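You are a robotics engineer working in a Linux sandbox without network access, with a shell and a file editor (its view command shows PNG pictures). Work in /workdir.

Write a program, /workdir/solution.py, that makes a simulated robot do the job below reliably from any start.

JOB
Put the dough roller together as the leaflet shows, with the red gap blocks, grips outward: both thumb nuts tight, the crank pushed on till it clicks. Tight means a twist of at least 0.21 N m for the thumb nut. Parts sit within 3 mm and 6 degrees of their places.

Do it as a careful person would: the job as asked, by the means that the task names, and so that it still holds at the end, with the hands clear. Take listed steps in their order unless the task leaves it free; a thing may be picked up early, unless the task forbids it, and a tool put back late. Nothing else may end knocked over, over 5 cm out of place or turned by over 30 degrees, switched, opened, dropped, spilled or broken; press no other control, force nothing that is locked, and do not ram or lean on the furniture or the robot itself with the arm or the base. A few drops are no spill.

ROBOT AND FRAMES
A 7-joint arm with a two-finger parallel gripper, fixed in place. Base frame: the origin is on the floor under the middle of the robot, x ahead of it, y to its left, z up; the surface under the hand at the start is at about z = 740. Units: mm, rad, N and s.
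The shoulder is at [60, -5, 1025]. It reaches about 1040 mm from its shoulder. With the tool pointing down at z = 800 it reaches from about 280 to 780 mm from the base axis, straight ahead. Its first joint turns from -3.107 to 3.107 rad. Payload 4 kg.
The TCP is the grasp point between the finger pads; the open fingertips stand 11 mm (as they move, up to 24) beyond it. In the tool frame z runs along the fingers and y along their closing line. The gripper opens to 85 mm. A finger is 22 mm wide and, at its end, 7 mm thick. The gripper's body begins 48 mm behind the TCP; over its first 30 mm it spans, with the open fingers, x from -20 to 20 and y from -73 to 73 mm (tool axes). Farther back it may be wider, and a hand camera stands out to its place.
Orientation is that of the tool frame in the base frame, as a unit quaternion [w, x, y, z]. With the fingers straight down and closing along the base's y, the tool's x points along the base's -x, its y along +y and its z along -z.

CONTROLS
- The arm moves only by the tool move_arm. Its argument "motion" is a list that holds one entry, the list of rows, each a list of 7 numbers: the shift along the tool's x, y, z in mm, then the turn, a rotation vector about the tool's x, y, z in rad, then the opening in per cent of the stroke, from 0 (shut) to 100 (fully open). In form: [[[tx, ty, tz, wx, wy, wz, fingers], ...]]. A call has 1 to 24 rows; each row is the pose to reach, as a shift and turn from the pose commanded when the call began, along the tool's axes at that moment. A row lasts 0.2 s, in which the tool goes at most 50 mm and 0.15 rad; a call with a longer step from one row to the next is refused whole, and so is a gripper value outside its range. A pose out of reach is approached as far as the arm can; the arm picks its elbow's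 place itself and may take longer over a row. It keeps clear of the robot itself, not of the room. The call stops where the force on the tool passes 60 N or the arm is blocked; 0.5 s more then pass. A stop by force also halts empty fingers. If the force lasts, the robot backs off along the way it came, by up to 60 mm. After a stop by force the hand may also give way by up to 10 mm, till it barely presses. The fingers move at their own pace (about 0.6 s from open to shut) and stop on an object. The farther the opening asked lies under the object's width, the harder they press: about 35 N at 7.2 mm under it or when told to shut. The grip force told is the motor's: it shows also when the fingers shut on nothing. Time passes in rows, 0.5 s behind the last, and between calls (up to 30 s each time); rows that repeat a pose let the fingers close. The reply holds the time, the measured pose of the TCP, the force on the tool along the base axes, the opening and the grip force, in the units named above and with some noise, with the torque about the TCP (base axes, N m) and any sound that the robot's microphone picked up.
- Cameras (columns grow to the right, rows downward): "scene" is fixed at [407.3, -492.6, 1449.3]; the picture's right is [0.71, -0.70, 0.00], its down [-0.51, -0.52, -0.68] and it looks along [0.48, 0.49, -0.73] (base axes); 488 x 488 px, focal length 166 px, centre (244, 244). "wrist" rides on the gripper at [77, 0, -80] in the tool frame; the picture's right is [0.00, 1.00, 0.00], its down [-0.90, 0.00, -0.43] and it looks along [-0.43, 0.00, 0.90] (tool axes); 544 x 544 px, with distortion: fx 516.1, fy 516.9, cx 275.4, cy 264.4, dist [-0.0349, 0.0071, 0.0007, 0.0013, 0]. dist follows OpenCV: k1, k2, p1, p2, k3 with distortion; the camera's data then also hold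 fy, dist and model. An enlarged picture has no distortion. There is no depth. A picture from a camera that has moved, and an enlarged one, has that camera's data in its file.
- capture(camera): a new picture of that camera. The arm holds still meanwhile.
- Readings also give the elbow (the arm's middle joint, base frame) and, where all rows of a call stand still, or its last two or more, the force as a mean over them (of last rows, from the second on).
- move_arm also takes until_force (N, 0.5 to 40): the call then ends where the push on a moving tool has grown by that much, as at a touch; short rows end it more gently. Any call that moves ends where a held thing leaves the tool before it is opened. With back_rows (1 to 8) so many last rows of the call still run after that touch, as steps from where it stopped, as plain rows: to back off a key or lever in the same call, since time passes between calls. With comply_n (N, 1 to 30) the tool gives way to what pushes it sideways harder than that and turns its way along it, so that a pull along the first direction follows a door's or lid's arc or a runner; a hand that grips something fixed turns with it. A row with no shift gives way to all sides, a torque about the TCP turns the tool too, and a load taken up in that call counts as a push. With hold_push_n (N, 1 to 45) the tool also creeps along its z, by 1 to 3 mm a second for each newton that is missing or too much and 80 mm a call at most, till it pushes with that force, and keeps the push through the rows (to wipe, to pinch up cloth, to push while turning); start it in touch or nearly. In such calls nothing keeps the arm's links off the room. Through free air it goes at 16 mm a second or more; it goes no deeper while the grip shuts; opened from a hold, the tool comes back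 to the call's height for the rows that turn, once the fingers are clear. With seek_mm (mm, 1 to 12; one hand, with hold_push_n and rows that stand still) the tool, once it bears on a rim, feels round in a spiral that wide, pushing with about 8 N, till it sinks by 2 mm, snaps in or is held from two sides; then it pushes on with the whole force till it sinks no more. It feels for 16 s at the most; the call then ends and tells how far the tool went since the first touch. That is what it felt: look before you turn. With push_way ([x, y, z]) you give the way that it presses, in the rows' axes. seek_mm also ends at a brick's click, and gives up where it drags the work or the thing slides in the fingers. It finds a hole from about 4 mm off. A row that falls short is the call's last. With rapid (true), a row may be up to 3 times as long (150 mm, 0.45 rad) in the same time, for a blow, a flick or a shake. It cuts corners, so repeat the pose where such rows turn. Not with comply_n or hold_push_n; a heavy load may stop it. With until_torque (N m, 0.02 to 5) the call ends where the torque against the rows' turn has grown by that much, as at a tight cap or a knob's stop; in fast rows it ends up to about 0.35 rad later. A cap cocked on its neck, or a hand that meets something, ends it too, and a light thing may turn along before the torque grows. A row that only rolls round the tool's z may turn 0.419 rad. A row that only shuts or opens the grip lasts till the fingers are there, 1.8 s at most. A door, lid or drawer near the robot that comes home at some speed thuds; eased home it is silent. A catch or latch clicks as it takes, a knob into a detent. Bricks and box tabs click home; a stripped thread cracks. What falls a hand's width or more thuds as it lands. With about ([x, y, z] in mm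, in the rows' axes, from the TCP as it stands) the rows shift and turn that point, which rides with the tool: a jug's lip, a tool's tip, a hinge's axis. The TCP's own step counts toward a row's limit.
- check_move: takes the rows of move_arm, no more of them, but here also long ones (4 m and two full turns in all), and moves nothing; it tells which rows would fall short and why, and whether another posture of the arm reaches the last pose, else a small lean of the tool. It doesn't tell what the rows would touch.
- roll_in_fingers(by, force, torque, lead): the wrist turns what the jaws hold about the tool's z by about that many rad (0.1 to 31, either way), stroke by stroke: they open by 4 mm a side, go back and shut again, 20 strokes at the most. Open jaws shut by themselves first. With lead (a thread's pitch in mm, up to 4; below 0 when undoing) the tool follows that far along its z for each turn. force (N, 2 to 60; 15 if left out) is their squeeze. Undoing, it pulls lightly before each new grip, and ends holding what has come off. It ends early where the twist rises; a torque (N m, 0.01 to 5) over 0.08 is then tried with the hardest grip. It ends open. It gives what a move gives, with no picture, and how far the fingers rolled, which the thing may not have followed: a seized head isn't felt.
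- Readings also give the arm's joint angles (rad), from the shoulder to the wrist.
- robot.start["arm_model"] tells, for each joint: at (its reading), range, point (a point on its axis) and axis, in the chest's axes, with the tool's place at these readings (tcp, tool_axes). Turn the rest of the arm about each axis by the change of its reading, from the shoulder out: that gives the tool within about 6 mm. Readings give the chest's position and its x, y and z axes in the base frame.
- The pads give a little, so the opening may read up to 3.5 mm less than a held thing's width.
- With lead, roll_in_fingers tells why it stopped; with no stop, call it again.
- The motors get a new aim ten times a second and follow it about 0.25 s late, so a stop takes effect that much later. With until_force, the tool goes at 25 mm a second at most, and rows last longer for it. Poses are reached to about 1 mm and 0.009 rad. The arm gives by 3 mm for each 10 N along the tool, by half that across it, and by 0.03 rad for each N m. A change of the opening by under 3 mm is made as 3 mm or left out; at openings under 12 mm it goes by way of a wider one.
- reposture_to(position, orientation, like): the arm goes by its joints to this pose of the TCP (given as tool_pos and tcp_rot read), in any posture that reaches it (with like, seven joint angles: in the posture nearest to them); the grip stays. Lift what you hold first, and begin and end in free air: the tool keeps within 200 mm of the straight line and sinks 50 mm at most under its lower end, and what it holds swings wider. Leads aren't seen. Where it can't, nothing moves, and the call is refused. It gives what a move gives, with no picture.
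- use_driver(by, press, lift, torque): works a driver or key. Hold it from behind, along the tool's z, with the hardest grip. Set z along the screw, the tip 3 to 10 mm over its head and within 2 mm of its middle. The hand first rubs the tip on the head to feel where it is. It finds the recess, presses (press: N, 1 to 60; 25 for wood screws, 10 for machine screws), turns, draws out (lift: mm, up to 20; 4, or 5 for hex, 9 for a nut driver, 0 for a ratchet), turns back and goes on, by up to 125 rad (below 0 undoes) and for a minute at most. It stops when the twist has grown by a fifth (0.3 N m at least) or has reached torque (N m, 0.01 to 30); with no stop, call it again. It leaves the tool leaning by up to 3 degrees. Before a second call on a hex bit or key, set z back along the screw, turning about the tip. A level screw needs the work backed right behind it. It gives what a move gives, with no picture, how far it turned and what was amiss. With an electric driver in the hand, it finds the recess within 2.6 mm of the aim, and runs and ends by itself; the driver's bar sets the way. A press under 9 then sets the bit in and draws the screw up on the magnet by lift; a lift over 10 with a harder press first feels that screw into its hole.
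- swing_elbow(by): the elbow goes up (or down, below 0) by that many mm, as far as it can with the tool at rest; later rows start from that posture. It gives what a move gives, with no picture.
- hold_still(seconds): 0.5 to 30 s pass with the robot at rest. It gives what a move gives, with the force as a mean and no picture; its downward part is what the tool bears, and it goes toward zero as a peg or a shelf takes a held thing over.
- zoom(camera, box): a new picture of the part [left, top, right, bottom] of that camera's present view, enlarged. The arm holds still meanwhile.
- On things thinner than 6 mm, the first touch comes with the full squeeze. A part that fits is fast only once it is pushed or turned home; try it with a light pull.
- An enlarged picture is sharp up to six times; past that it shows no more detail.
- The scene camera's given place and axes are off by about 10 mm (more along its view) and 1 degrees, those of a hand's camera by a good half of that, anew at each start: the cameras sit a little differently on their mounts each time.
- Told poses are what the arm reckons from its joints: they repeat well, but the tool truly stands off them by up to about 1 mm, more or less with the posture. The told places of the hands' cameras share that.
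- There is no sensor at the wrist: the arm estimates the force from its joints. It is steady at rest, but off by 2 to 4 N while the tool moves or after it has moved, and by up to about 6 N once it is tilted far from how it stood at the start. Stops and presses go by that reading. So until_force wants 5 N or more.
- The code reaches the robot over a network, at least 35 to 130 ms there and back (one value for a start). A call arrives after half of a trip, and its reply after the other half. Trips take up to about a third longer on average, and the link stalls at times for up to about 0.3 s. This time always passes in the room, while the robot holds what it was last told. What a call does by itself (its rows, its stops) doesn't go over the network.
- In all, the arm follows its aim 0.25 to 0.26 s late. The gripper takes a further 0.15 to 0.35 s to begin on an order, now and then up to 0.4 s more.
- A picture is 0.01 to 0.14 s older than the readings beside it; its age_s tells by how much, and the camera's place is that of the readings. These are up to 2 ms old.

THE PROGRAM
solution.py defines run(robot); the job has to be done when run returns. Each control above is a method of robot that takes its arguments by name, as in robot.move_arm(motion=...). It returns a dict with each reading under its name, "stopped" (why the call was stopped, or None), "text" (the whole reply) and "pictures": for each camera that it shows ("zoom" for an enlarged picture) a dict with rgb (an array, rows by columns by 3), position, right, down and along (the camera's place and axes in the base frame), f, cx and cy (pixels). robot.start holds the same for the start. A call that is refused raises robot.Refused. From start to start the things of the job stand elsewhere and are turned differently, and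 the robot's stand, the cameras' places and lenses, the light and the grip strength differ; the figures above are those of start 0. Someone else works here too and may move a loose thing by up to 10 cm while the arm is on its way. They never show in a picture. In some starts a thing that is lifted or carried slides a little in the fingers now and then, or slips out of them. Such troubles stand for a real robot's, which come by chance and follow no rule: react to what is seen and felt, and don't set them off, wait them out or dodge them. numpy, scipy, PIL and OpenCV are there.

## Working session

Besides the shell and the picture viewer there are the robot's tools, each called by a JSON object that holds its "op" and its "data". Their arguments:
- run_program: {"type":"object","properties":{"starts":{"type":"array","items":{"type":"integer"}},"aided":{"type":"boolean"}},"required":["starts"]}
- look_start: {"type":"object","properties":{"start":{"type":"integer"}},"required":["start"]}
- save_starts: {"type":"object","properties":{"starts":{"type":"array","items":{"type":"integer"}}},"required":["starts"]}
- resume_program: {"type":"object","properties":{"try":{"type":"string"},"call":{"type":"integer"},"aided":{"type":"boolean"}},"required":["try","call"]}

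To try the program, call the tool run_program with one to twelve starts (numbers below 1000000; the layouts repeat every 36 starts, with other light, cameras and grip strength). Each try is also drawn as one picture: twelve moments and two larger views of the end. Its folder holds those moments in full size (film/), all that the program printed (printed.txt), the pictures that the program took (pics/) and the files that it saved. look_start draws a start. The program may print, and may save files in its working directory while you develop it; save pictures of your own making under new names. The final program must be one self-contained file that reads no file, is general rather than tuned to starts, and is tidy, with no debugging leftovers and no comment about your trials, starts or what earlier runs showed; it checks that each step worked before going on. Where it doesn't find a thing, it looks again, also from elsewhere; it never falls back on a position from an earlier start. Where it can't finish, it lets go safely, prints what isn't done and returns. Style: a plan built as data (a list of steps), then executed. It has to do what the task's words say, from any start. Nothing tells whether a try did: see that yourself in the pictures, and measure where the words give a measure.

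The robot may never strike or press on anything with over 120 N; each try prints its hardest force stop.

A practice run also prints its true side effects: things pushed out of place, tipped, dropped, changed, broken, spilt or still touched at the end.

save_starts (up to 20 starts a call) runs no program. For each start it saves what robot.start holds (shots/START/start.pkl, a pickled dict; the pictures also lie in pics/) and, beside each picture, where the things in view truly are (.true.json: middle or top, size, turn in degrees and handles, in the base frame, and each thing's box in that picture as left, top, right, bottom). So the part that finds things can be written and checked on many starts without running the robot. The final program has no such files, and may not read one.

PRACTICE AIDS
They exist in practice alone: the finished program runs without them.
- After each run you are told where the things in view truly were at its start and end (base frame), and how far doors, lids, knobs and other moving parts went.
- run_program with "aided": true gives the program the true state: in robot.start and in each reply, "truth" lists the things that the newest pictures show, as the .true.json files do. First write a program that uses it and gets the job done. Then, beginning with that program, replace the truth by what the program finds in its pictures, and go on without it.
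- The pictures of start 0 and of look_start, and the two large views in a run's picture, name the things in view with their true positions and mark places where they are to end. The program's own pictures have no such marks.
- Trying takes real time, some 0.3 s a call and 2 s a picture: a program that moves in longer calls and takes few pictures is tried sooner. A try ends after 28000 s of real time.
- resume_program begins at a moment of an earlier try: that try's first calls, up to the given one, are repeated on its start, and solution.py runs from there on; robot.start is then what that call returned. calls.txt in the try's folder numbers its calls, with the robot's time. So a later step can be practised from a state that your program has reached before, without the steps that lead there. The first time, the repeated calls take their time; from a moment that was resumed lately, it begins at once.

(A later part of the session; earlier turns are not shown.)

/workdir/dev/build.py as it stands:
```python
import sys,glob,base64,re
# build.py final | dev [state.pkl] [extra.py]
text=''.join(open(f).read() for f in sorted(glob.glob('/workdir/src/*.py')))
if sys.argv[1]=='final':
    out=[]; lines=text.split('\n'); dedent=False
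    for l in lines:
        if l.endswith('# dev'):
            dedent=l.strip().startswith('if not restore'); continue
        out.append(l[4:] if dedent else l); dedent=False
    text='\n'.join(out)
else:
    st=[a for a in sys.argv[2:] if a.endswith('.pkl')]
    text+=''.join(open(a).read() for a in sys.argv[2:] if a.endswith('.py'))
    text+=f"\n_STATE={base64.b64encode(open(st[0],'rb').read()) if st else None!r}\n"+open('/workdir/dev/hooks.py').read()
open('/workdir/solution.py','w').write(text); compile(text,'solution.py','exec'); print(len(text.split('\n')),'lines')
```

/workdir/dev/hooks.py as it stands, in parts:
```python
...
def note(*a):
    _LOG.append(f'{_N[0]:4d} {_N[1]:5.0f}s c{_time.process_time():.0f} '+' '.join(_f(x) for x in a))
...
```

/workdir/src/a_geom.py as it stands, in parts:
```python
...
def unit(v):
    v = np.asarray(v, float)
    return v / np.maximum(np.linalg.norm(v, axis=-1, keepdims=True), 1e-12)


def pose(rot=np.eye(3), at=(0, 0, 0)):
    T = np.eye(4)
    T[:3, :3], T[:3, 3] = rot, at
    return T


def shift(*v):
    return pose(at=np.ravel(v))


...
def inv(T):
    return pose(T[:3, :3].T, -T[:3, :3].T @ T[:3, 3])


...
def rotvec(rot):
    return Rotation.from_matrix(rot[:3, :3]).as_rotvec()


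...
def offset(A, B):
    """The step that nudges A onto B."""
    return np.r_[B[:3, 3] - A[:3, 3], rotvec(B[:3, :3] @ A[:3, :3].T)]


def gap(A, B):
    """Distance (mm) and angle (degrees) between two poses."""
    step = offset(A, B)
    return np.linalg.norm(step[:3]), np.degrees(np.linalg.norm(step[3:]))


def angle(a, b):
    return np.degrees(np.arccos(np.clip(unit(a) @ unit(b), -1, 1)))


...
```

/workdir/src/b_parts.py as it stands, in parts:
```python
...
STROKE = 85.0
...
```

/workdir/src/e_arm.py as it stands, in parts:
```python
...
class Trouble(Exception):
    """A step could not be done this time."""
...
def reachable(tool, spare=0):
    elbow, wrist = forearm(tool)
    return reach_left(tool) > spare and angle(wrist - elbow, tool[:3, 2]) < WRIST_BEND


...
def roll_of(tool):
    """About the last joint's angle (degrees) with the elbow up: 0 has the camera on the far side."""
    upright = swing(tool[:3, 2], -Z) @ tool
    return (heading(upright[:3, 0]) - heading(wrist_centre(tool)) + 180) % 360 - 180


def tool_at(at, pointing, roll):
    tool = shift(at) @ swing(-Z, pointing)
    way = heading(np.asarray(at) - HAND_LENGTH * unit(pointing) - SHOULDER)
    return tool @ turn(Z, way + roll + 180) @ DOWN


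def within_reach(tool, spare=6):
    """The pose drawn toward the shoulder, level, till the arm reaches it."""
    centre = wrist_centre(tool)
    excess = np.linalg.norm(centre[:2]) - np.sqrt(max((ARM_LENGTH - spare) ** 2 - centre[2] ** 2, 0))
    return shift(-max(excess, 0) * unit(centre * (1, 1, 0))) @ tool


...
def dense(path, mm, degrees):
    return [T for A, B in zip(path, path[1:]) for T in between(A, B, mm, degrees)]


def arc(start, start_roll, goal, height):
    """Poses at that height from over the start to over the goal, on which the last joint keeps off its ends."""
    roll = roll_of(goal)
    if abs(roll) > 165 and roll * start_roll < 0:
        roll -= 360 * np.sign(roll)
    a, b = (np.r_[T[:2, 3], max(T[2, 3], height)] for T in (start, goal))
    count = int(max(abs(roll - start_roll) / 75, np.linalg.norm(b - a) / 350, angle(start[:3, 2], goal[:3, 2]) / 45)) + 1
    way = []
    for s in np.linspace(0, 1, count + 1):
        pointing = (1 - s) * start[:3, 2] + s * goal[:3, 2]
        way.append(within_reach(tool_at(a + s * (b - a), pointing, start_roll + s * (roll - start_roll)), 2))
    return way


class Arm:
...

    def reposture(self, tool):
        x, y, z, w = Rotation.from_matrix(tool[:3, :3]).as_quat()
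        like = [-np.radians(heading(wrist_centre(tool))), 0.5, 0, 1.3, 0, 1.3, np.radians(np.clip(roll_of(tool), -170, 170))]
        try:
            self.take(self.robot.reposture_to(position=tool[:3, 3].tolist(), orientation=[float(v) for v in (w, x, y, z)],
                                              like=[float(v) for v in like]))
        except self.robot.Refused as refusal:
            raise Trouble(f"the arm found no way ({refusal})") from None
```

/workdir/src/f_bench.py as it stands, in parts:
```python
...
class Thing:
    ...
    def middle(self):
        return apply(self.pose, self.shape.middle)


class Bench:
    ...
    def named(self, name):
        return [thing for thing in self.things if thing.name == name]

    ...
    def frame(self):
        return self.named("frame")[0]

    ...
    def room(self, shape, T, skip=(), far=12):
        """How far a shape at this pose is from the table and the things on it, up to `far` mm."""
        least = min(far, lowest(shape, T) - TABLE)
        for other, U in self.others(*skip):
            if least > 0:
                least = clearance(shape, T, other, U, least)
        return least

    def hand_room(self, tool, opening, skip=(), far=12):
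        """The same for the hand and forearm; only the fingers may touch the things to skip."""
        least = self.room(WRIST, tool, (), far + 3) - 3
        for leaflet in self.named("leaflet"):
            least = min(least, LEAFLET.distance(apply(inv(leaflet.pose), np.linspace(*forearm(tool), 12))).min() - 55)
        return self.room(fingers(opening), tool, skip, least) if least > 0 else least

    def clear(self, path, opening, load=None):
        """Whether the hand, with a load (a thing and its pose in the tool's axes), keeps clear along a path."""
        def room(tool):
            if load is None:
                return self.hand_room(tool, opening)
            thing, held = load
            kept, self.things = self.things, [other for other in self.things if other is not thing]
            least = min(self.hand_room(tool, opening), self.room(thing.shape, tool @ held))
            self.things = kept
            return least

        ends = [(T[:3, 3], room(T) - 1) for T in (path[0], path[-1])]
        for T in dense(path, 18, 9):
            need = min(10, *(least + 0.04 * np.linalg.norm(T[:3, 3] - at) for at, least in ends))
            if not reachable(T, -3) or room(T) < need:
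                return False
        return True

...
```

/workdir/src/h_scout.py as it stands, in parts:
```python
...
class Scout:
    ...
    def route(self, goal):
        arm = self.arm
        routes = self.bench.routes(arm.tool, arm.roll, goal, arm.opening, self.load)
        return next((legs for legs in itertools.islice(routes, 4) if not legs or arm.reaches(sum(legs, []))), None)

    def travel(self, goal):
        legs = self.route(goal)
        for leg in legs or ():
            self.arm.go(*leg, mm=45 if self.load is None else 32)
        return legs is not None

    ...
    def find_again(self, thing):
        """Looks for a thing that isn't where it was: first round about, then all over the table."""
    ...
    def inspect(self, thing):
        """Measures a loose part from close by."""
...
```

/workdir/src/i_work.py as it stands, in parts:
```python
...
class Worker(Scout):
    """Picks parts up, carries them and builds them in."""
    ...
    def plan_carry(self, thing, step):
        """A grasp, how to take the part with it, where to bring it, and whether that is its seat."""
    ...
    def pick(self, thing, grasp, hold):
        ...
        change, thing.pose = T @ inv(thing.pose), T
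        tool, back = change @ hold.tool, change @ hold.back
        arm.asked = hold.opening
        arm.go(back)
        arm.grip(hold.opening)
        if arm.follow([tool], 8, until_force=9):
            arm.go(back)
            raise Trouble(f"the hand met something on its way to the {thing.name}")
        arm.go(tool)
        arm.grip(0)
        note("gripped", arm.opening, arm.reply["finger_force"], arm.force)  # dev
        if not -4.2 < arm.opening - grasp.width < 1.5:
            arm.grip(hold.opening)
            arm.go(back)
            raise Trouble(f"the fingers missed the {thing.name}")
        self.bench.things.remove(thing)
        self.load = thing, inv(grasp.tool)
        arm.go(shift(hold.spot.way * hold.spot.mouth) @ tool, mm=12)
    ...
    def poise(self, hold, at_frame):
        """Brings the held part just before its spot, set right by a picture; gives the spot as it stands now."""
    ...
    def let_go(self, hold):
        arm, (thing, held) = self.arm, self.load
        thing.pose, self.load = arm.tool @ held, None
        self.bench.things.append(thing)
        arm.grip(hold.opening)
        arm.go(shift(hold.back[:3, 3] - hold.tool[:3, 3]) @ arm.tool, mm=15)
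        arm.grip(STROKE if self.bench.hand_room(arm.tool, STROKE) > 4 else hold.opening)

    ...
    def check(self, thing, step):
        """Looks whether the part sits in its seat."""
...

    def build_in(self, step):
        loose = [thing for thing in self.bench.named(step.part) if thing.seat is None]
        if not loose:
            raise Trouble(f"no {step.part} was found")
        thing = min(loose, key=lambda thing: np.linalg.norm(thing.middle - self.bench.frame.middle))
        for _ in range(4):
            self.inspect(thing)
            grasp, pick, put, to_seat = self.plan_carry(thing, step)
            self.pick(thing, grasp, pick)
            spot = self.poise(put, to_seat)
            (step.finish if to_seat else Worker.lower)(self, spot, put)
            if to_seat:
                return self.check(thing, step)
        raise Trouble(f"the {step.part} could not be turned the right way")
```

```bash
cd /workdir && python - <<'E'
s=open('/workdir/src/e_arm.py').read()
i=s.index('def arc('); j=s.index('    def reposture')
s=s[:i]+'''def sweep(start, start_roll, goal):
    """Poses some 25 mm or 10 degrees apart from start to goal, on which the last joint keeps off its ends."""
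    roll = roll_of(goal)
    if abs(roll) > 165 and roll * start_roll < 0:
        roll -= 360 * np.sign(roll)
    a, b = start[:3, 3], goal[:3, 3]
    count = int(max(abs(roll - start_roll) / 10, np.linalg.norm((b - a)[:2]) / 25, angle(start[:3, 2], goal[:3, 2]) / 10)) + 1
    return [tool_at(a + s * (b - a), (1 - s) * start[:3, 2] + s * goal[:3, 2], start_roll + s * (roll - start_roll))
            for s in np.linspace(0, 1, count + 1)]


def thinned(path, mm=1.5, degrees=1.5):
    """The path without the poses that lie on the line between those that are kept."""
    A, B = path[0], path[-1]
    whole, scale = offset(A, B), np.repeat([1 / mm, np.degrees(1) / degrees], 3)
    steps = np.array([offset(A, T) for T in path]) * scale
    shares = np.clip(steps @ (whole * scale) / max((whole * scale) @ (whole * scale), 1e-9), 0, 1)
    misses = np.linalg.norm(steps - np.outer(shares, whole * scale), axis=1)
    k = int(misses.argmax()) if misses.max() > 1 else len(path) // 2
    if len(path) < 3 or misses.max() <= 1 and gap(A, B)[1] < 90:
        return [A, B]
    return thinned(path[:k + 1], mm, degrees)[:-1] + thinned(path[k:], mm, degrees)


class Arm:
    """The robot's controls in terms of tool poses in the base frame. `aim` is the pose last commanded."""

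    def __init__(self, robot):
        self.robot, self.asked = robot, STROKE
        self.take(robot.start)

    def take(self, reply, aim=None):
        w, x, y, z = reply["tcp_rot"]
        self.tool = pose(Rotation.from_quat([x, y, z, w]).as_matrix(), reply["tool_pos"])
        self.opening, self.force = reply["gripper_width"], np.array(reply["wrist_force"])
        self.aim = self.tool if aim is None or reply["stopped"] or "commanded pose" in reply["text"] else aim
        self.reply = reply
        return reply

    @property
    def roll(self):
        roll = roll_of(self.tool)
        return roll + 360 * round((np.degrees(self.reply["joint angles"][6]) - roll) / 360)

    def rows(self, poses):
        rows, last = [], np.zeros(3)
        for T in poses:
            step = inv(self.aim) @ T
            short = rotvec(step)
            last = min(short, short - 2 * np.pi * unit(short), key=lambda w: np.linalg.norm(w - last))
            rows.append([*map(float, step[:3, 3]), *map(float, last), 100 * self.asked / STROKE])
        return [rows]

    def reaches(self, poses):
        paths = (thinned([self.aim, *poses], size, size)[1:] for size in (1.5, 4, 8, 16, 32, 64))
        try:
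            reply = self.robot.check_move(motion=self.rows(next(path for path in paths if len(path) <= 24)))
        except self.robot.Refused:
            return False
        return "fall short" not in reply["text"]

    def follow(self, poses, mm=45, degrees=8, **options):
        """Moves through the poses; tells whether the arm was stopped on the way."""
        steps = dense([self.aim, *poses], mm, degrees)
        for part in np.array_split(steps, -(-len(steps) // 20)):
            steps = dense([self.aim, part[0]], 48, 8.4) + list(part[1:])
            if self.take(self.robot.move_arm(motion=self.rows(steps), **options), part[-1])["stopped"]:
                return True
            if gap(self.tool, part[-1])[0] > 12:
                return True
        return False

    def go(self, *poses, mm=45):
        """Moves through free air."""
        if self.follow(poses, mm):
            raise Trouble((self.reply["stopped"] or "a pose was out of reach").split(";")[0])

    def grip(self, opening):
        self.asked = float(np.clip(opening, 0, STROKE))
        self.take(self.robot.move_arm(motion=self.rows([self.aim] * 2)), self.aim)

    def rest(self, seconds=0.5):
        self.take(self.robot.hold_still(seconds=seconds), self.aim)

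'''+s[j:]
open('/workdir/src/e_arm.py','w').write(s)

s=open('/workdir/src/f_bench.py').read()
i=s.index('    def clear(self')
s=s[:i]+'''    def carry_room(self, tool, opening, load, far=12):
        """The same for the hand with its load, which is None or a thing and its pose in the tool's axes."""
        if load is None:
            return self.hand_room(tool, opening, (), far)
        thing, held = load
        kept, self.things = self.things, [other for other in self.things if other is not thing]
        least = self.room(thing.shape, tool @ held, (), self.hand_room(tool, opening, (), far))
        self.things = kept
        return least

    def clear(self, path, opening, load):
        """Whether the hand and its load keep clear along a path: by 9 mm, or less where its ends are tight."""
        ends = [(T[:3, 3], self.carry_room(T, opening, load) - 1) for T in (path[0], path[-1])]
        for T in dense(path, 14, 7):
            need = min(9, *(least + 0.04 * np.linalg.norm(T[:3, 3] - at) for at, least in ends))
            if not reachable(T, -3) or self.carry_room(T, opening, load) < need:
                return False
        return True

    def hop(self, poses, floor, opening, load):
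        """The poses, each at the least height over `floor` at which it and its neighbours are well clear."""
        def raised(T, z):
            return within_reach(shift(0, 0, z - T[2, 3]) @ T, 2)

        heights = [next((z for z in np.arange(floor, 1260, 14) if self.carry_room(raised(T, z), opening, load, 16) > 15), 1260)
                   for T in poses]
        heights = np.array([max(heights[max(k - 1, 0):k + 2]) for k in range(len(poses))])
        heights = np.minimum(np.maximum.accumulate(heights), np.maximum.accumulate(heights[::-1])[::-1])
        return [raised(T, z) for T, z in zip(poses, heights)]

    def routes(self, start, roll, goal, opening, load=None):
        """Clear ways from one pose of the tool to another, low ones first; each is a list of legs."""
        if load is None:
            straight = [start, *sweep(start, roll, goal)[1:-1], goal]
            if self.clear(straight, opening, load):
                yield [straight[1:]]
        lowest_end = min(start[2, 3], goal[2, 3])
        for floor, back in itertools.product((lowest_end + 12, max(lowest_end + 60, 980)), (0, 90, 180)):
            first, last = (T @ shift(0, 0, -back) if T[2, 3] < 1000 else T for T in (start, goal))
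            over = self.hop(sweep(first, roll, last), floor, opening, load)
            if over[0][2, 3] < first[2, 3]:
                over[0] = first
            if over[-1][2, 3] < last[2, 3]:
                over[-1] = last
            legs = [[first], over[:1], over[1:], [last], [goal]]
            legs = [leg for leg, before in zip(legs, [[start]] + legs) if max(gap(before[-1], leg[-1])) > 0.5]
            if self.clear([start] + sum(legs, []), opening, load):
                yield legs
'''
open('/workdir/src/f_bench.py','w').write(s)
s=open('/workdir/src/h_scout.py').read()
s=s.replace("self.bench.routes(arm.tool,","self.bench.routes(arm.aim,")
s=s.replace("self.arm.go(*leg, mm=45 if","self.arm.go(*thinned([self.arm.aim, *leg])[1:], mm=45 if")
open('/workdir/src/h_scout.py','w').write(s)
s=open('/workdir/src/i_work.py').read()
s=s.replace("        arm.go(tool)\n        arm.grip(0)","        arm.grip(0)")
s=s.replace("hold.tool[:3, 3]) @ arm.tool, mm=15)","hold.tool[:3, 3]) @ arm.aim, mm=15)")
i=s.index("    def build_in")
s=s[:i]+'''    def free_hand(self):
        arm = self.arm
        if self.load is not None:
            thing, held = self.load
            thing.pose, self.load = arm.tool @ held, None
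            self.bench.things.append(thing)
            arm.grip(arm.opening + 15)
            arm.go(arm.aim @ shift(0, 0, -40))
            arm.grip(STROKE)
            thing.pose = shift(0, 0, 760 - thing.middle[2]) @ thing.pose
            self.find_again(thing)

    def build_in(self, step):
        loose = [thing for thing in self.bench.named(step.part) if thing.seat is None]
        if not loose:
            raise Trouble(f"no {step.part} was found")
        thing = min(loose, key=lambda thing: np.linalg.norm(thing.middle - self.bench.frame.middle))
        for _ in range(4):
            try:
                self.inspect(thing)
                grasp, pick, put, to_seat = self.plan_carry(thing, step)
                self.pick(thing, grasp, pick)
                spot = self.poise(put, to_seat)
                (step.finish if to_seat else Worker.lower)(self, spot, put)
                if to_seat:
                    return self.check(thing, step)
            except Trouble as trouble:
                note("TROUBLE", trouble, self.arm.tool)  # dev
                self.free_hand()
        raise Trouble(f"the {step.part} could not be built in")
'''
open('/workdir/src/i_work.py','w').write(s)
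E
python dev/build.py dev
```

```text
1680 lines
```

{"op": "run_program", "data": {"starts": [3,10]}}

```text
start 3: the program ran to its end; ended at 230 s after 171 calls; force stops 0; side effects: none; picture: runs/017_start3/film.png
truly, at the start (base frame, mm): dough roller frame middle [617.0, 70.0, 813.0], turned 177.0 degrees; steel roller middle [710.0, -230.0, 768.0], turned -2.0 degrees; wooden roller middle [635.0, -238.0, 768.0], turned -2.0 degrees; feed table middle [485.0, -284.0, 789.0], turned 76.0 degrees; red gap block middle [597.0, 244.0, 764.0], turned 146.0 degrees; red gap block middle [666.0, 237.0, 764.0], turned 128.0 degrees; top bridge middle [500.0, 380.0, 760.0], turned -80.0 degrees; thumb nut middle [716.0, 181.0, 747.0], turned 24.0 degrees; thumb nut middle [796.0, 239.0, 747.0], turned -38.0 degrees; roller crank middle [605.0, 333.0, 761.0], turned 180.0 degrees; dough roller leaflet middle [352.0, 12.0, 873.0], turned 89.0 degrees; crank board middle [620.0, 330.0, 745.0], turned 90.0 degrees; blue gap block middle [665.0, 361.0, 763.0], turned -90.0 degrees; blue gap block middle [665.0, 419.0, 763.0], turned 90.0 degrees
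truly, at the end (base frame, mm): dough roller frame middle [617.0, 70.0, 813.0], turned 177.0 degrees; steel roller middle [607.0, 54.0, 800.0], turned -93.0 degrees; wooden roller middle [635.0, -238.0, 768.0], turned -2.0 degrees; feed table middle [485.0, -284.0, 789.0], turned 76.0 degrees; red gap block middle [699.0, 49.0, 820.0], turned -3.0 degrees; red gap block middle [535.0, 57.0, 820.0], turned 177.0 degrees; top bridge middle [500.0, 380.0, 760.0], turned -80.0 degrees; thumb nut middle [716.0, 181.0, 747.0], turned 24.0 degrees; thumb nut middle [796.0, 239.0, 747.0], turned -38.0 degrees; roller crank middle [605.0, 333.0, 761.0], turned 180.0 degrees; crank board middle [620.0, 330.0, 745.0], turned 90.0 degrees; blue gap block middle [665.0, 361.0, 763.0], turned -90.0 degrees; blue gap block middle [665.0, 419.0, 763.0], turned 90.0 degrees
Stopped: the red block was not found. Not done: red gap block into the slot, other side; wooden roller into the slots; bridge onto the studs; thumb nut tight on its stud, crank side; thumb nut tight on its stud, other side; feed table into its sockets; crank pushed on till it clicks.

start 10: the program ran to its end; ended at 199 s after 129 calls; force stops 0; side effects: none; picture: runs/017_start10/film.png
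truly, at the start (base frame, mm): dough roller frame middle [608.0, 31.0, 813.0], turned -173.0 degrees; steel roller middle [713.0, -273.0, 768.0], turned -4.0 degrees; wooden roller middle [637.0, -278.0, 768.0], turned -4.0 degrees; feed table middle [556.0, -220.0, 789.0], turned 81.0 degrees; red gap block middle [658.0, 257.0, 764.0], turned -90.0 degrees; red gap block middle [600.0, 251.0, 764.0], turned -25.0 degrees; top bridge middle [507.0, 335.0, 765.0], turned 90.0 degrees; thumb nut middle [762.0, 192.0, 747.0], turned 175.0 degrees; thumb nut middle [710.0, 183.0, 747.0], turned 39.0 degrees; roller crank middle [598.0, 350.0, 761.0], turned 180.0 degrees; dough roller leaflet middle [347.0, 5.0, 873.0], turned 90.0 degrees; crank board middle [613.0, 347.0, 745.0], turned 90.0 degrees; roller board middle [619.0, -266.0, 755.0], turned 86.0 degrees
truly, at the end (base frame, mm): dough roller frame middle [608.0, 31.0, 813.0], turned -173.0 degrees; steel roller middle [600.0, 12.0, 800.0], turned -83.0 degrees; wooden roller middle [637.0, -278.0, 768.0], turned -4.0 degrees; feed table middle [556.0, -220.0, 789.0], turned 81.0 degrees; red gap block middle [465.0, -173.0, 752.0], turned 134.0 degrees; red gap block middle [529.0, 4.0, 820.0], turned -173.0 degrees; top bridge middle [507.0, 335.0, 765.0], turned 90.0 degrees; roller crank middle [598.0, 350.0, 761.0], turned 180.0 degrees; roller board middle [619.0, -266.0, 755.0], turned 86.0 degrees; dough roller leaflet middle [347.0, 5.0, 873.0], turned 90.0 degrees; crank board middle [613.0, 347.0, 745.0], turned 90.0 degrees
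Stopped: a pose was out of reach. Not done: red gap block into the slot, other side; wooden roller into the slots; bridge onto the studs; thumb nut tight on its stud, crank side; thumb nut tight on its stud, other side; feed table into its sockets; crank pushed on till it clicks.
```

```bash
cd /workdir && for d in $(ls -d runs/017*); do echo $d; grep -v stock $d/log.txt | cut -c1-220; done
```

```text
runs/017_start10
  32    44s c10 calibrated [-0.3 3.9 1.0 | 0.3 -0.3 -0.9] 0.68
  32    44s c67 STEP steel roller into the slots
  38    81s c68 inspect steel roller 0.66 <711.8 -283.8 767.9 yaw86 tilt0>
  41    81s c69 plan steel roller site 1 width 36 cost 0 3.13 4.35 lean 10.00 10.01 roll -68.51 0.50 early 0.00 open 54 54 tries 0
  45    88s c69 before grasp 0.76 [0.7 0.5 0.3 | -0.1 0.0 -0.1]
  49    95s c69 gripped 35.60 37.10 [0.6 -0.9 1.5]
  50    96s c69 lifted 35.60 [-0.4 -0.9 -5.3]
  55   102s c69 in hand 0.86 [-1.1 -0.2 -0.0 | 0.0 -0.0 -0.1]
  55   102s c69 frame 0.48 [-0.1 0.6 0.0 | -0.0 0.0 0.0]
  57   107s c69 fed in 1.69 [-1.0 -0.3 -2.1] stopped in row 16: the force on the tool changed by as much as was asked; the commanded pose now lies on the row's line, as far along as the tool got
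  66   116s c70 frame 0.64 [0.5 -0.6 0.2 | -0.1 0.1 -0.1]
  66   116s c70 check steel roller 0.78 [0.2 0.2 1.2 | -0.0 -0.2 0.3]
  66   116s c70 STEP red gap block into the slot, crank side
  72   123s c72 inspect red block 0.79 <599.9 251.1 750.9 yaw-25 tilt0>
  75   123s c74 plan red block site 1 width 14 cost 0.00 4.54 4.12 lean 10.01 9.87 roll 135.63 8.63 early 0.00 open 32 32 tries 0
  79   132s c74 before grasp 0.81 [0.2 -1.1 0.1 | 1.0 0.0 0.1]
  83   139s c74 gripped 14.40 37.10 [-0.3 0.3 1.3]
  84   140s c74 lifted 14.40 [-0.3 -2.5 -1.0]
  90   148s c74 in hand 0.85 [0.8 -0.1 0.7 | 0.1 -0.8 0.3]
  90   148s c74 frame 0.75 [-0.3 0.8 0.0 | -0.0 -0.0 -0.2]
  92   152s c74 fed in 1.53 [1.1 -1.6 0.4] stopped in row 13: the force on the tool changed by as much as was asked; the commanded pose now lies on the row's line, as far along as the tool got
 101   163s c75 frame 0.66 [-0.3 -0.4 -0.1 | 0.0 -0.0 0.2]
 101   163s c75 check red block 0.67 [-0.2 0.2 1.3 | 0.7 -0.4 0.5]
 101   163s c75 STEP red gap block into the slot, other side
 107   169s c76 inspect red block 0.86 <657.7 256.0 750.3 yaw-90 tilt0>
 110   169s c78 plan red block site 1 width 14 cost 0.00 3.10 5.72 lean 9.49 10.12 roll -106.72 4.73 early 0.00 open 32 32 tries 0
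 115   179s c78 before grasp 0.83 [1.1 0.2 0.2 | -0.1 0.8 -0.0]
 119   186s c78 gripped 14.40 36.90 [0.9 -0.6 0.8]
 120   187s c78 lifted 14.40 [-0.9 -1.3 -1.0]
 125   194s c78 in hand 0.41 [-1.2 0.1 -1.2 | 0.5 0.6 -0.1]
 125   194s c78 frame 0.65 [-1.5 -0.6 -0.1 | 0.0 0.0 0.2]
 127   196s c78 fed in 59.09 [0.3 -0.3 -1.4] stopped in row 4: the force on the tool changed by as much as was asked; the commanded pose now lies on the row's line, as far along as the tool got
 127   196s c78 TROUBLE the red block doesn't go home <710.6 27.8 899.4 yaw8 tilt170>
runs/017_start3
  32    44s c10 calibrated [4.6 0.2 -2.3 | -0.2 0.4 0.7] 0.65
  32    44s c37 STEP steel roller into the slots
  38    78s c38 inspect steel roller 0.53 <710.1 -239.5 767.5 yaw88 tilt0>
  41    78s c39 plan steel roller site 1 width 36 cost 0 2.06 4.35 lean 0.10 10.00 roll -71.74 -14.12 early 0.00 open 54 54 tries 0
  45    83s c39 before grasp 0.47 [-0.3 0.1 0.1 | 0.3 -0.0 0.4]
  49    89s c39 gripped 35.60 34.80 [2.0 2.0 0.6]
  50    90s c39 lifted 35.60 [-0.1 -0.1 -6.4]
  55    96s c39 in hand 0.85 [1.0 0.2 -0.8 | 0.0 0.1 0.5]
  55    96s c39 frame 0.50 [0.2 -0.7 0.2 | 0.0 -0.0 -0.1]
  57   101s c39 fed in 0.97 [-0.4 0.4 2.0] None
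  66   110s c40 frame 0.65 [0.1 0.6 0.1 | 0.0 -0.0 0.1]
  66   110s c40 check steel roller 0.78 [-0.8 -0.3 1.3 | -0.0 0.5 0.1]
  66   110s c40 STEP red gap block into the slot, crank side
  72   115s c42 inspect red block 0.75 <666.0 237.2 750.9 yaw128 tilt0>
  75   115s c44 plan red block site 1 width 14 cost 0.00 3.24 3.25 lean 19.88 20.03 roll -84.96 -13.60 early 0.00 open 32 32 tries 0
  79   124s c44 before grasp 0.89 [-0.5 0.1 -0.0 | -0.0 -0.6 -0.1]
  83   130s c44 gripped 14.00 34.70 [1.0 -0.4 -1.1]
  84   131s c44 lifted 14.00 [-0.3 0.8 -1.0]
  89   136s c44 in hand 0.85 [0.0 0.1 0.3 | 0.4 -1.0 -0.0]
  89   136s c44 frame 0.72 [0.1 -0.8 -0.2 | 0.0 -0.0 0.1]
  91   140s c45 fed in 1.74 [-0.6 -0.5 7.0] None
 100   151s c45 frame 0.63 [0.2 0.6 -0.3 | -0.1 0.0 -0.1]
 100   151s c45 check red block 0.73 [-0.9 -0.5 1.4 | -0.5 1.4 -0.3]
 100   151s c45 STEP red gap block into the slot, other side
 106   156s c47 inspect red block 0.79 <597.7 244.9 750.0 yaw146 tilt1>
 109   156s c49 plan red block site 1 width 32 cost 3 2.29 10.32 lean 10.77 10.02 roll 34.74 -102.36 early 10.00 open 50 50 tries 0
 113   162s c49 before grasp 0.78 [0.2 -0.3 0.1 | 0.3 0.2 -0.1]
 117   169s c49 gripped 32.40 33.90 [-0.8 0.6 -0.1]
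 118   170s c49 lifted 32.40 [0.1 0.3 -1.4]
 124   178s c49 in hand 0.65 [-1.2 0.5 -0.9 | 0.9 0.9 0.4]
 124   178s c49 frame 0.69 [-0.6 1.6 0.0 | 0.0 -0.0 -0.1]
 126   182s c49 fed in 7.33 [-0.4 -2.1 -0.7] stopped in row 11: the force on the tool changed by as much as was asked; the commanded pose now lies on the row's line, as far along as the tool got
 126   182s c49 TROUBLE the red block doesn't go home <698.4 50.4 853.6 yaw-93 tilt171>
 135   191s c53 find again red block 0.28 <691.0 19.8 762.6 yaw165 tilt86>
 153   208s c65 find again red block 0.19 <708.3 75.2 760.3 yaw4 tilt93>
 171   230s c68 find again red block 0.12 <730.8 58.4 778.5 yaw178 tilt173>
```

```bash
cd /workdir; ls; wc -l src/*.py dev/*.py; cat src/a_geom.py src/b_parts.py
```

```text
dev
pics
runs
shots
solution.py
src
start0
   232 src/a_geom.py
   111 src/b_parts.py
   214 src/c_edges.py
   127 src/d_search.py
   117 src/d_things.py
   161 src/e_arm.py
    98 src/f_bench.py
   183 src/g_grasps.py
   151 src/h_scout.py
   180 src/i_work.py
    33 src/j_plan.py
    51 dev/base0.py
    15 dev/build.py
    55 dev/collect_main.py
    22 dev/d1.py
    35 dev/d2.py
    32 dev/d3.py
    36 dev/data.py
    94 dev/dims.py
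    70 dev/hooks.py
    14 dev/mont.py
    13 dev/sheet.py
     9 dev/t1.py
    21 dev/t10.py
    22 dev/t2.py
     9 dev/t3.py
    28 dev/t4.py
    35 dev/t5.py
    25 dev/t6.py
    18 dev/t7.py
     7 dev/t8.py
     5 dev/t9.py
    11 dev/tab.py
  2234 total
import itertools
from collections import namedtuple
from functools import cached_property, lru_cache

import cv2
import numpy as np
from scipy.spatial.transform import Rotation

X, Y, Z = np.eye(3)


# ---------------------------------------------------------------- poses (4 x 4, mm)

def unit(v):
    v = np.asarray(v, float)
    return v / np.maximum(np.linalg.norm(v, axis=-1, keepdims=True), 1e-12)


def pose(rot=np.eye(3), at=(0, 0, 0)):
    T = np.eye(4)
    T[:3, :3], T[:3, 3] = rot, at
    return T


def shift(*v):
    return pose(at=np.ravel(v))


def turn(axis, degrees):
    return pose(Rotation.from_rotvec(unit(axis) * np.radians(degrees)).as_matrix())


def inv(T):
    return pose(T[:3, :3].T, -T[:3, :3].T @ T[:3, 3])


def apply(T, points):
    return np.asarray(points, float) @ T[:3, :3].T + T[:3, 3]


def rotvec(rot):
    return Rotation.from_matrix(rot[:3, :3]).as_rotvec()


def nudged(T, step):
    """T shifted by step[:3] and turned about its own origin by step[3:], in the outer axes."""
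    return pose(Rotation.from_rotvec(step[3:]).as_matrix() @ T[:3, :3], T[:3, 3] + step[:3])


def offset(A, B):
    """The step that nudges A onto B."""
    return np.r_[B[:3, 3] - A[:3, 3], rotvec(B[:3, :3] @ A[:3, :3].T)]


def gap(A, B):
    """Distance (mm) and angle (degrees) between two poses."""
    step = offset(A, B)
    return np.linalg.norm(step[:3]), np.degrees(np.linalg.norm(step[3:]))


def angle(a, b):
    return np.degrees(np.arccos(np.clip(unit(a) @ unit(b), -1, 1)))


def swing(a, b):
    """The least turn that takes direction a to direction b."""
    axis = np.cross(a, b)
    if np.linalg.norm(axis) < 1e-9:
        axis = np.cross(a, X if abs(a[0]) < 0.9 else Y)
    return turn(axis, angle(a, b))


def heading(v):
    return np.degrees(np.arctan2(v[1], v[0]))


# ---------------------------------------------------------------- shapes from convex solids

# edges: rows of start, end and the normals of the two faces; rods: rows of start, end, radius
Solid = namedtuple("Solid", "planes corners edges rods")
AXES = {"x": np.array([Y, Z, X]), "y": np.array([Z, X, Y]), "z": np.eye(3)}


def prism(outline, axis, lo, hi):
    """A convex outline (anticlockwise, in the two axes that follow `axis`) drawn from lo to hi."""
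    u, v, w = AXES[axis]
    ring = np.array([a * u + b * v for a, b in outline])
    ahead = np.roll(ring, -1, 0)
    normals = unit(np.cross(ahead - ring, w))
    edges = []
    for i, (a, b, n) in enumerate(zip(ring, ahead, normals)):
        edges += [(a + lo * w, b + lo * w, n, -w), (a + hi * w, b + hi * w, n, w),
                  (a + lo * w, a + hi * w, n, normals[i - 1])]
    planes = np.vstack([np.c_[normals, (normals * ring).sum(1)], [*w, hi], [*-w, -lo]])
    return Solid(planes, np.vstack([ring + lo * w, ring + hi * w]), edges, [])


def hull(points):
    points = np.array(points, np.float32)
    return cv2.convexHull(points)[:, 0].astype(float)


def box(x0, x1, y0, y1, z0, z1):
    (x0, x1), (y0, y1) = sorted((x0, x1)), sorted((y0, y1))
    return prism([(x0, y0), (x1, y0), (x1, y1), (x0, y1)], "z", z0, z1)


def circle(axis, centre, radius, level, n1, n2, count=48):
    """Edges round `axis`; n1 and n2 are the faces' normals as (radial, axial)."""
    u, v, w = AXES[axis]
    middle = centre[0] * u + centre[1] * v + level * w
    count = int(np.clip(radius * 3, 16, count))
    half = np.pi / count
    edges = []
    for a in np.arange(count) * 2 * half:
        out = np.cos(a) * u + np.sin(a) * v
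        side = np.cross(w, out) * radius * half
        at = middle + radius * out
        edges.append((at - side, at + side, n1[0] * out + n1[1] * w, n2[0] * out + n2[1] * w))
    return edges


def rod(axis, centre, radius, lo, hi, bevel=(0, 0), bore=0):
    """A cylinder with bevelled ends; a bore shows as a circle on both of them."""
    u, v, w = AXES[axis]
    middle = centre[0] * u + centre[1] * v
    a = np.arange(12) * np.pi / 6
    out = np.outer(np.cos(a), u) + np.outer(np.sin(a), v)
    planes = [np.c_[out, out @ middle + radius * np.cos(np.pi / 12)], [*w, hi], [*-w, -lo]]
    edges, corners = [], []
    for level, sign, cut in ((lo, -1, bevel[0]), (hi, 1, bevel[1])):
        corners += [middle + out * radius + (level - sign * cut) * w, middle + out * (radius - cut) + level * w]
        slope = unit([1, sign]) if cut else (1, 0)
        edges += circle(axis, centre, radius - cut, level, slope, (0, sign))
        if cut:
            edges += circle(axis, centre, radius, level - sign * cut, (1, 0), slope)
            normals = unit(out + sign * w)
            planes.append(np.c_[normals, (normals * corners[-1]).sum(1) - 0.04 * radius])
        if bore:
            edges += circle(axis, centre, bore, level, (0, sign), (0, sign))
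    limb = (middle + (lo + bevel[0]) * w, middle + (hi - bevel[1]) * w, radius)
    return Solid(np.vstack(planes), np.vstack(corners), edges, [limb])


class Shape:
    """A union of convex solids, with points along its edges every `spacing` mm."""

    def __init__(self, spacing, *solids):
        self.solids = solids
        self.planes = np.vstack([s.planes for s in solids])
        self.first_plane = np.cumsum([0] + [len(s.planes) for s in solids[:-1]])
        self.corners = np.vstack([s.corners for s in solids])
        self.low, self.high = self.corners.min(0), self.corners.max(0)
        self.middle = (self.low + self.high) / 2
        self.radius = np.linalg.norm(self.corners - self.middle, axis=1).max()

        def along(a, b):
            count = max(1, int(np.linalg.norm(b - a) / spacing + 0.377))
            return [(a + (b - a) * (k + 0.5) / count, unit(b - a)) for k in range(count)]

        marks = np.array([(p, t, n1, n2) for s in solids for a, b, n1, n2 in s.edges for p, t in along(a, b)])
        point, _, n1, n2 = marks.transpose(1, 0, 2)
        keep = self.distance(point) > -0.1
        for top, side in ((n1, n2), (n2, n1)):
            beyond = point + 0.5 * unit(side - top * (side * top).sum(1, keepdims=True))
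            flush = (self.distance(beyond - 0.2 * top) < 0) & (self.distance(beyond + 0.2 * top) > 0)
            keep &= ~flush | ((top * side).sum(1) > 0.99)
        self.marks = marks[keep]
        self.limbs = np.array([(*p, *t, r) for s in solids for a, b, r in s.rods for p, t in along(a, b)]).reshape(-1, 7)
        centre, axis, radius = self.limbs[:, :3], self.limbs[:, 3:6], self.limbs[:, 6:]
        u, v = np.roll(axis, 1, 1) * radius, np.roll(axis, 2, 1) * radius
        flanks = [centre + np.cos(a) * u + np.sin(a) * v for a in np.arange(8) * np.pi / 4]
        self.skin = np.vstack([self.corners, self.marks[:, 0], *flanks])

    def distance(self, points):
        """A lower bound of each point's distance from the shape; below 0 inside."""
        heights = points @ self.planes[:, :3].T - self.planes[:, 3]
        return np.maximum.reduceat(heights, self.first_plane, axis=1).min(1)

    def hides(self, eye, points, grow):
        """Which points the shape, grown by `grow` mm, hides from the eye."""
        room = self.planes[:, 3] + grow - self.planes[:, :3] @ eye
        rate = (points - eye) @ self.planes[:, :3].T
        rate[np.abs(rate) < 1e-9] = 1e-9
        reach = room / rate
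        enter = np.maximum.reduceat(np.where(rate < 0, reach, 0), self.first_plane, axis=1)
        leave = np.minimum.reduceat(np.where(rate > 0, reach, 1), self.first_plane, axis=1)
        return (np.maximum(enter, 0) < np.minimum(leave, 1)).any(1)

    @cached_property
    def core(self):
        """A few points spread through the shape's inside."""
        points = np.random.default_rng(0).uniform(self.low, self.high, (600, 3))
        return points[self.distance(points) < 0][:24]

    def outline(self, eye, coarse=False):
        """Edge points that show from the eye, their tangents, and which of them bound the shape."""
        point, tangent, n1, n2 = self.marks.transpose(1, 0, 2)
        sight = unit(eye - point)
        f1, f2 = (n1 * sight).sum(1), (n2 * sight).sum(1)
        bounds = np.minimum(f1, f2) <= 0
        show = np.maximum(f1, f2) > 0.03
        points, tangents, bounding = [point[show]], [tangent[show]], [bounds[show]]
        centre, axis, radius = self.limbs[:, :3], self.limbs[:, 3:6], self.limbs[:, 6:]
        out = eye - centre
        out -= axis * (out * axis).sum(1, keepdims=True)
        ratio = radius / np.maximum(np.linalg.norm(out, axis=1, keepdims=True), 1.01 * radius)
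        for sign in (-1, 1):
            points.append(centre + radius * (ratio * unit(out) + sign * np.sqrt(1 - ratio ** 2) * np.cross(axis, unit(out))))
            tangents.append(axis)
            bounding.append(np.ones(len(axis), bool))
        every = sum(map(len, points)) // 110 + 1 if coarse else 1
        points, tangents, bounding = (np.concatenate(a)[::every] for a in (points, tangents, bounding))
        free = ~self.hides(eye, points, -0.15)
        return points[free], tangents[free], bounding[free]


def clearance(a, Ta, b, Tb, far=15):
    """About how far two shapes are apart, up to `far` mm; below 0 where they overlap."""
    if np.linalg.norm(apply(Ta, a.middle) - apply(Tb, b.middle)) > a.radius + b.radius + far:
        return far
    least = far
    for shape, other, T in ((a, b, inv(Ta) @ Tb), (b, a, inv(Tb) @ Ta)):
        points = apply(T, other.skin)
        points = points[((points > shape.low - least) & (points < shape.high + least)).all(1)]
        if len(points):
            least = min(least, shape.distance(points).min())
    return least


def lowest(shape, T):
    return apply(T, shape.corners)[:, 2].min()


# ---------------------------------------------------------------- the parts and the hand
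# The frame's axes: x along the rollers toward the crank, y from the sockets to the back, z up.

SLOT_Y, CHEEK_X, CHEEK_TOP, STUD_TOP, STUD_Y = 17.6, 75.0, 122.0, 146.0, 20.0
SOCKET_X, SOCKET_Y, SOCKET_TOP = 40.0, -39.4, 30.0
STEEL_Z, WOOD_Z = 59.0, 99.0
TABLE, BOARD = 740.0, 750.0
SIDES = (1, -1)


def frame_shape():
    solids = [box(-94.8, 94.8, -67.4, 67.4, 0.5, 11.7)]
    for side in SIDES:
        lo, hi = sorted((side * (CHEEK_X - 5.6), side * (CHEEK_X + 5.6)))
        outlines = [[(-40, 11.7), (40, 11.7), (31.6, 53), (-31.6, 53)]]
        post = [(6.7, 53), (31.6, 53), (31.6, 118.7), (29, CHEEK_TOP), (9.3, CHEEK_TOP), (6.7, 117.5)]
        outlines += [post, [(-y, z) for y, z in post[::-1]]]
        solids += [prism([(SLOT_Y + y, z) for y, z in outline], "x", lo, hi) for outline in outlines]
        solids.append(rod("z", (side * CHEEK_X, SLOT_Y - side * STUD_Y), 4, CHEEK_TOP, STUD_TOP, (0, 1)))
        solids.append(rod("z", (side * SOCKET_X, SOCKET_Y), 8.5, 11.7, SOCKET_TOP, bore=6))
    return Shape(3, *solids)


def roller_shape(*more):
    return Shape(3, rod("x", (0, 0), 18, -62, 62, (1, 1)), rod("x", (0, 0), 9, -68.2, 68.2, (2.8, 2.8)),
                 rod("x", (0, 0), 6, -83, 83, (1, 1)), *more)


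def block_shape(height):
    return Shape(1.5, box(-13.2, 0, -6, 6, 0, height), box(0, 3.4, -9.9, 9.9, 0.3, height),
                 box(3.4, 16, -7, 7, height - 16.9, height), box(-16, -13.2, -8.8, 8.8, 3.3, height - 5.8))


def bridge_shape():
    solids = [rod("x", (0, 7), 6.9, -63, 63)]
    for side in SIDES:
        solids += [box(side * 63.1, side * 87, -32, 32, 0, 7.8), box(side * 69, side * 81, -6, 6, -15.5, 0),
                   rod("z", (side * CHEEK_X, -side * STUD_Y), 5, 7.7, 7.8, bore=5)]
    return Shape(3, *solids)


def feed_shape():
    solids = [box(-57.8, 57.8, -26.9, 26.9, 58.2, 63)]
    for side in SIDES:
        solids += [box(side * 53.2, side * 57.8, -26.9, 26.9, 63, 77.9), rod("z", (side * SOCKET_X, 0), 4, 0, 58.2, (1.5, 0))]
    return Shape(3, *solids)


def leaflet_shape():
    """A sheet that leans back from its foot at y = 0, with the space of its stand behind it."""
    wedge = prism([(0, 0), (193, 0), (153, 263), (150, 265), (0, 5)], "x", -210, 210)
    up, out = np.array([0, 0.5, 0.866]), np.array([0, -0.866, 0.5])
    lines = [((-210, s), (210, s)) for s in (0, 95, 182.5, 269.5, 300)]
    lines += [((x, 0), (x, 300)) for x in (-210, 210)] + [((x, 95), (x, 269.5)) for x in (-101, 0, 101)]
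    edges = [(x0 * X + s0 * up + 5 * Z, x1 * X + s1 * up + 5 * Z, out, -out) for (x0, s0), (x1, s1) in lines]
    return Shape(6, wedge._replace(edges=edges))


FRAME = frame_shape()
STEEL = roller_shape(rod("x", (0, 0), 5, 83, 103, (0, 1.5)))
WOOD = roller_shape()
SPLINE = Shape(1.5, STEEL.solids[-1])
RED, BLUE = block_shape(27.9), block_shape(25.5)
BRIDGE = bridge_shape()
NUT = Shape(1.5, rod("z", (0, 0), 14.75, 5, 15, bore=4), rod("z", (0, 0), 8, 0, 5, bore=4))
FEED = feed_shape()
CRANK = Shape(2, rod("x", (0, 0), 11, -22, 0, bore=7), box(-6.4, 0, 0, 42.8, -5.9, 5.9), rod("x", (37, 0), 10.7, 0, 45, (3.3, 2.2)))
LEAFLET = leaflet_shape()
BOARD_SHAPE = Shape(5, box(-115, 115, -140, 140, 0, 10))
BOSSES = Shape(3, *(rod("z", (side * 40, 84), 13, 10, 30, bore=4.8) for side in SIDES))

STROKE = 85.0
DOWN = turn(Y, 180)


def fingertip(opening):
    """How far the fingertips stand beyond the TCP: they swing on links."""
    return np.sqrt(57.15 ** 2 - (opening / 2 - 5.1) ** 2) - 32.9


def pads(opening):
    half, tip = opening / 2, fingertip(opening)
    outline = [(tip - 37.4, -11), (tip - 3, -11), (tip, -8), (tip, 8), (tip - 3, 11), (tip - 37.4, 11)]
    return [prism(outline, "y", *sorted((side * half, side * (half + 6.6)))) for side in SIDES]


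def pad_shape(opening):
    return Shape(1.5, *pads(opening))


@lru_cache(None)
def fingers_shape(opening):
    half, tip = opening / 2, fingertip(opening)
    knuckle = np.array([55.3, -63.8]) + np.array([6.8, -23.8]) * opening / STROKE
    links = [(half + 1, tip - 38), (half + 14, tip - 38), (half + 32, tip - 46), knuckle + (7, 4), knuckle + (7, -7),
             (30, -95), (5, -80)]
    solids = pads(opening) + [box(-20, 20, -25, 25, -80, -48)]
    for side in SIDES:
        solids.append(box(-7.5, 7.5, side * (half + 6.6), side * (half + 13.4), tip - 38, tip - 4))
        solids.append(prism(hull([(side * y, z) for y, z in links]), "x", -19.5, 19.5))
    return Shape(4, *solids)


def fingers(opening):
    return fingers_shape(round(float(np.clip(opening, 0, STROKE)) * 2) / 2)


WRIST = Shape(12, rod("z", (0, 0), 41, -140, -72), rod("z", (0, 0), 48, -360, -140), box(-62, -30, -22, 22, -122, -60),
              box(30, 103, -19, 19, -125, -66), box(30, 92, -47, 47, -170, -135))
```

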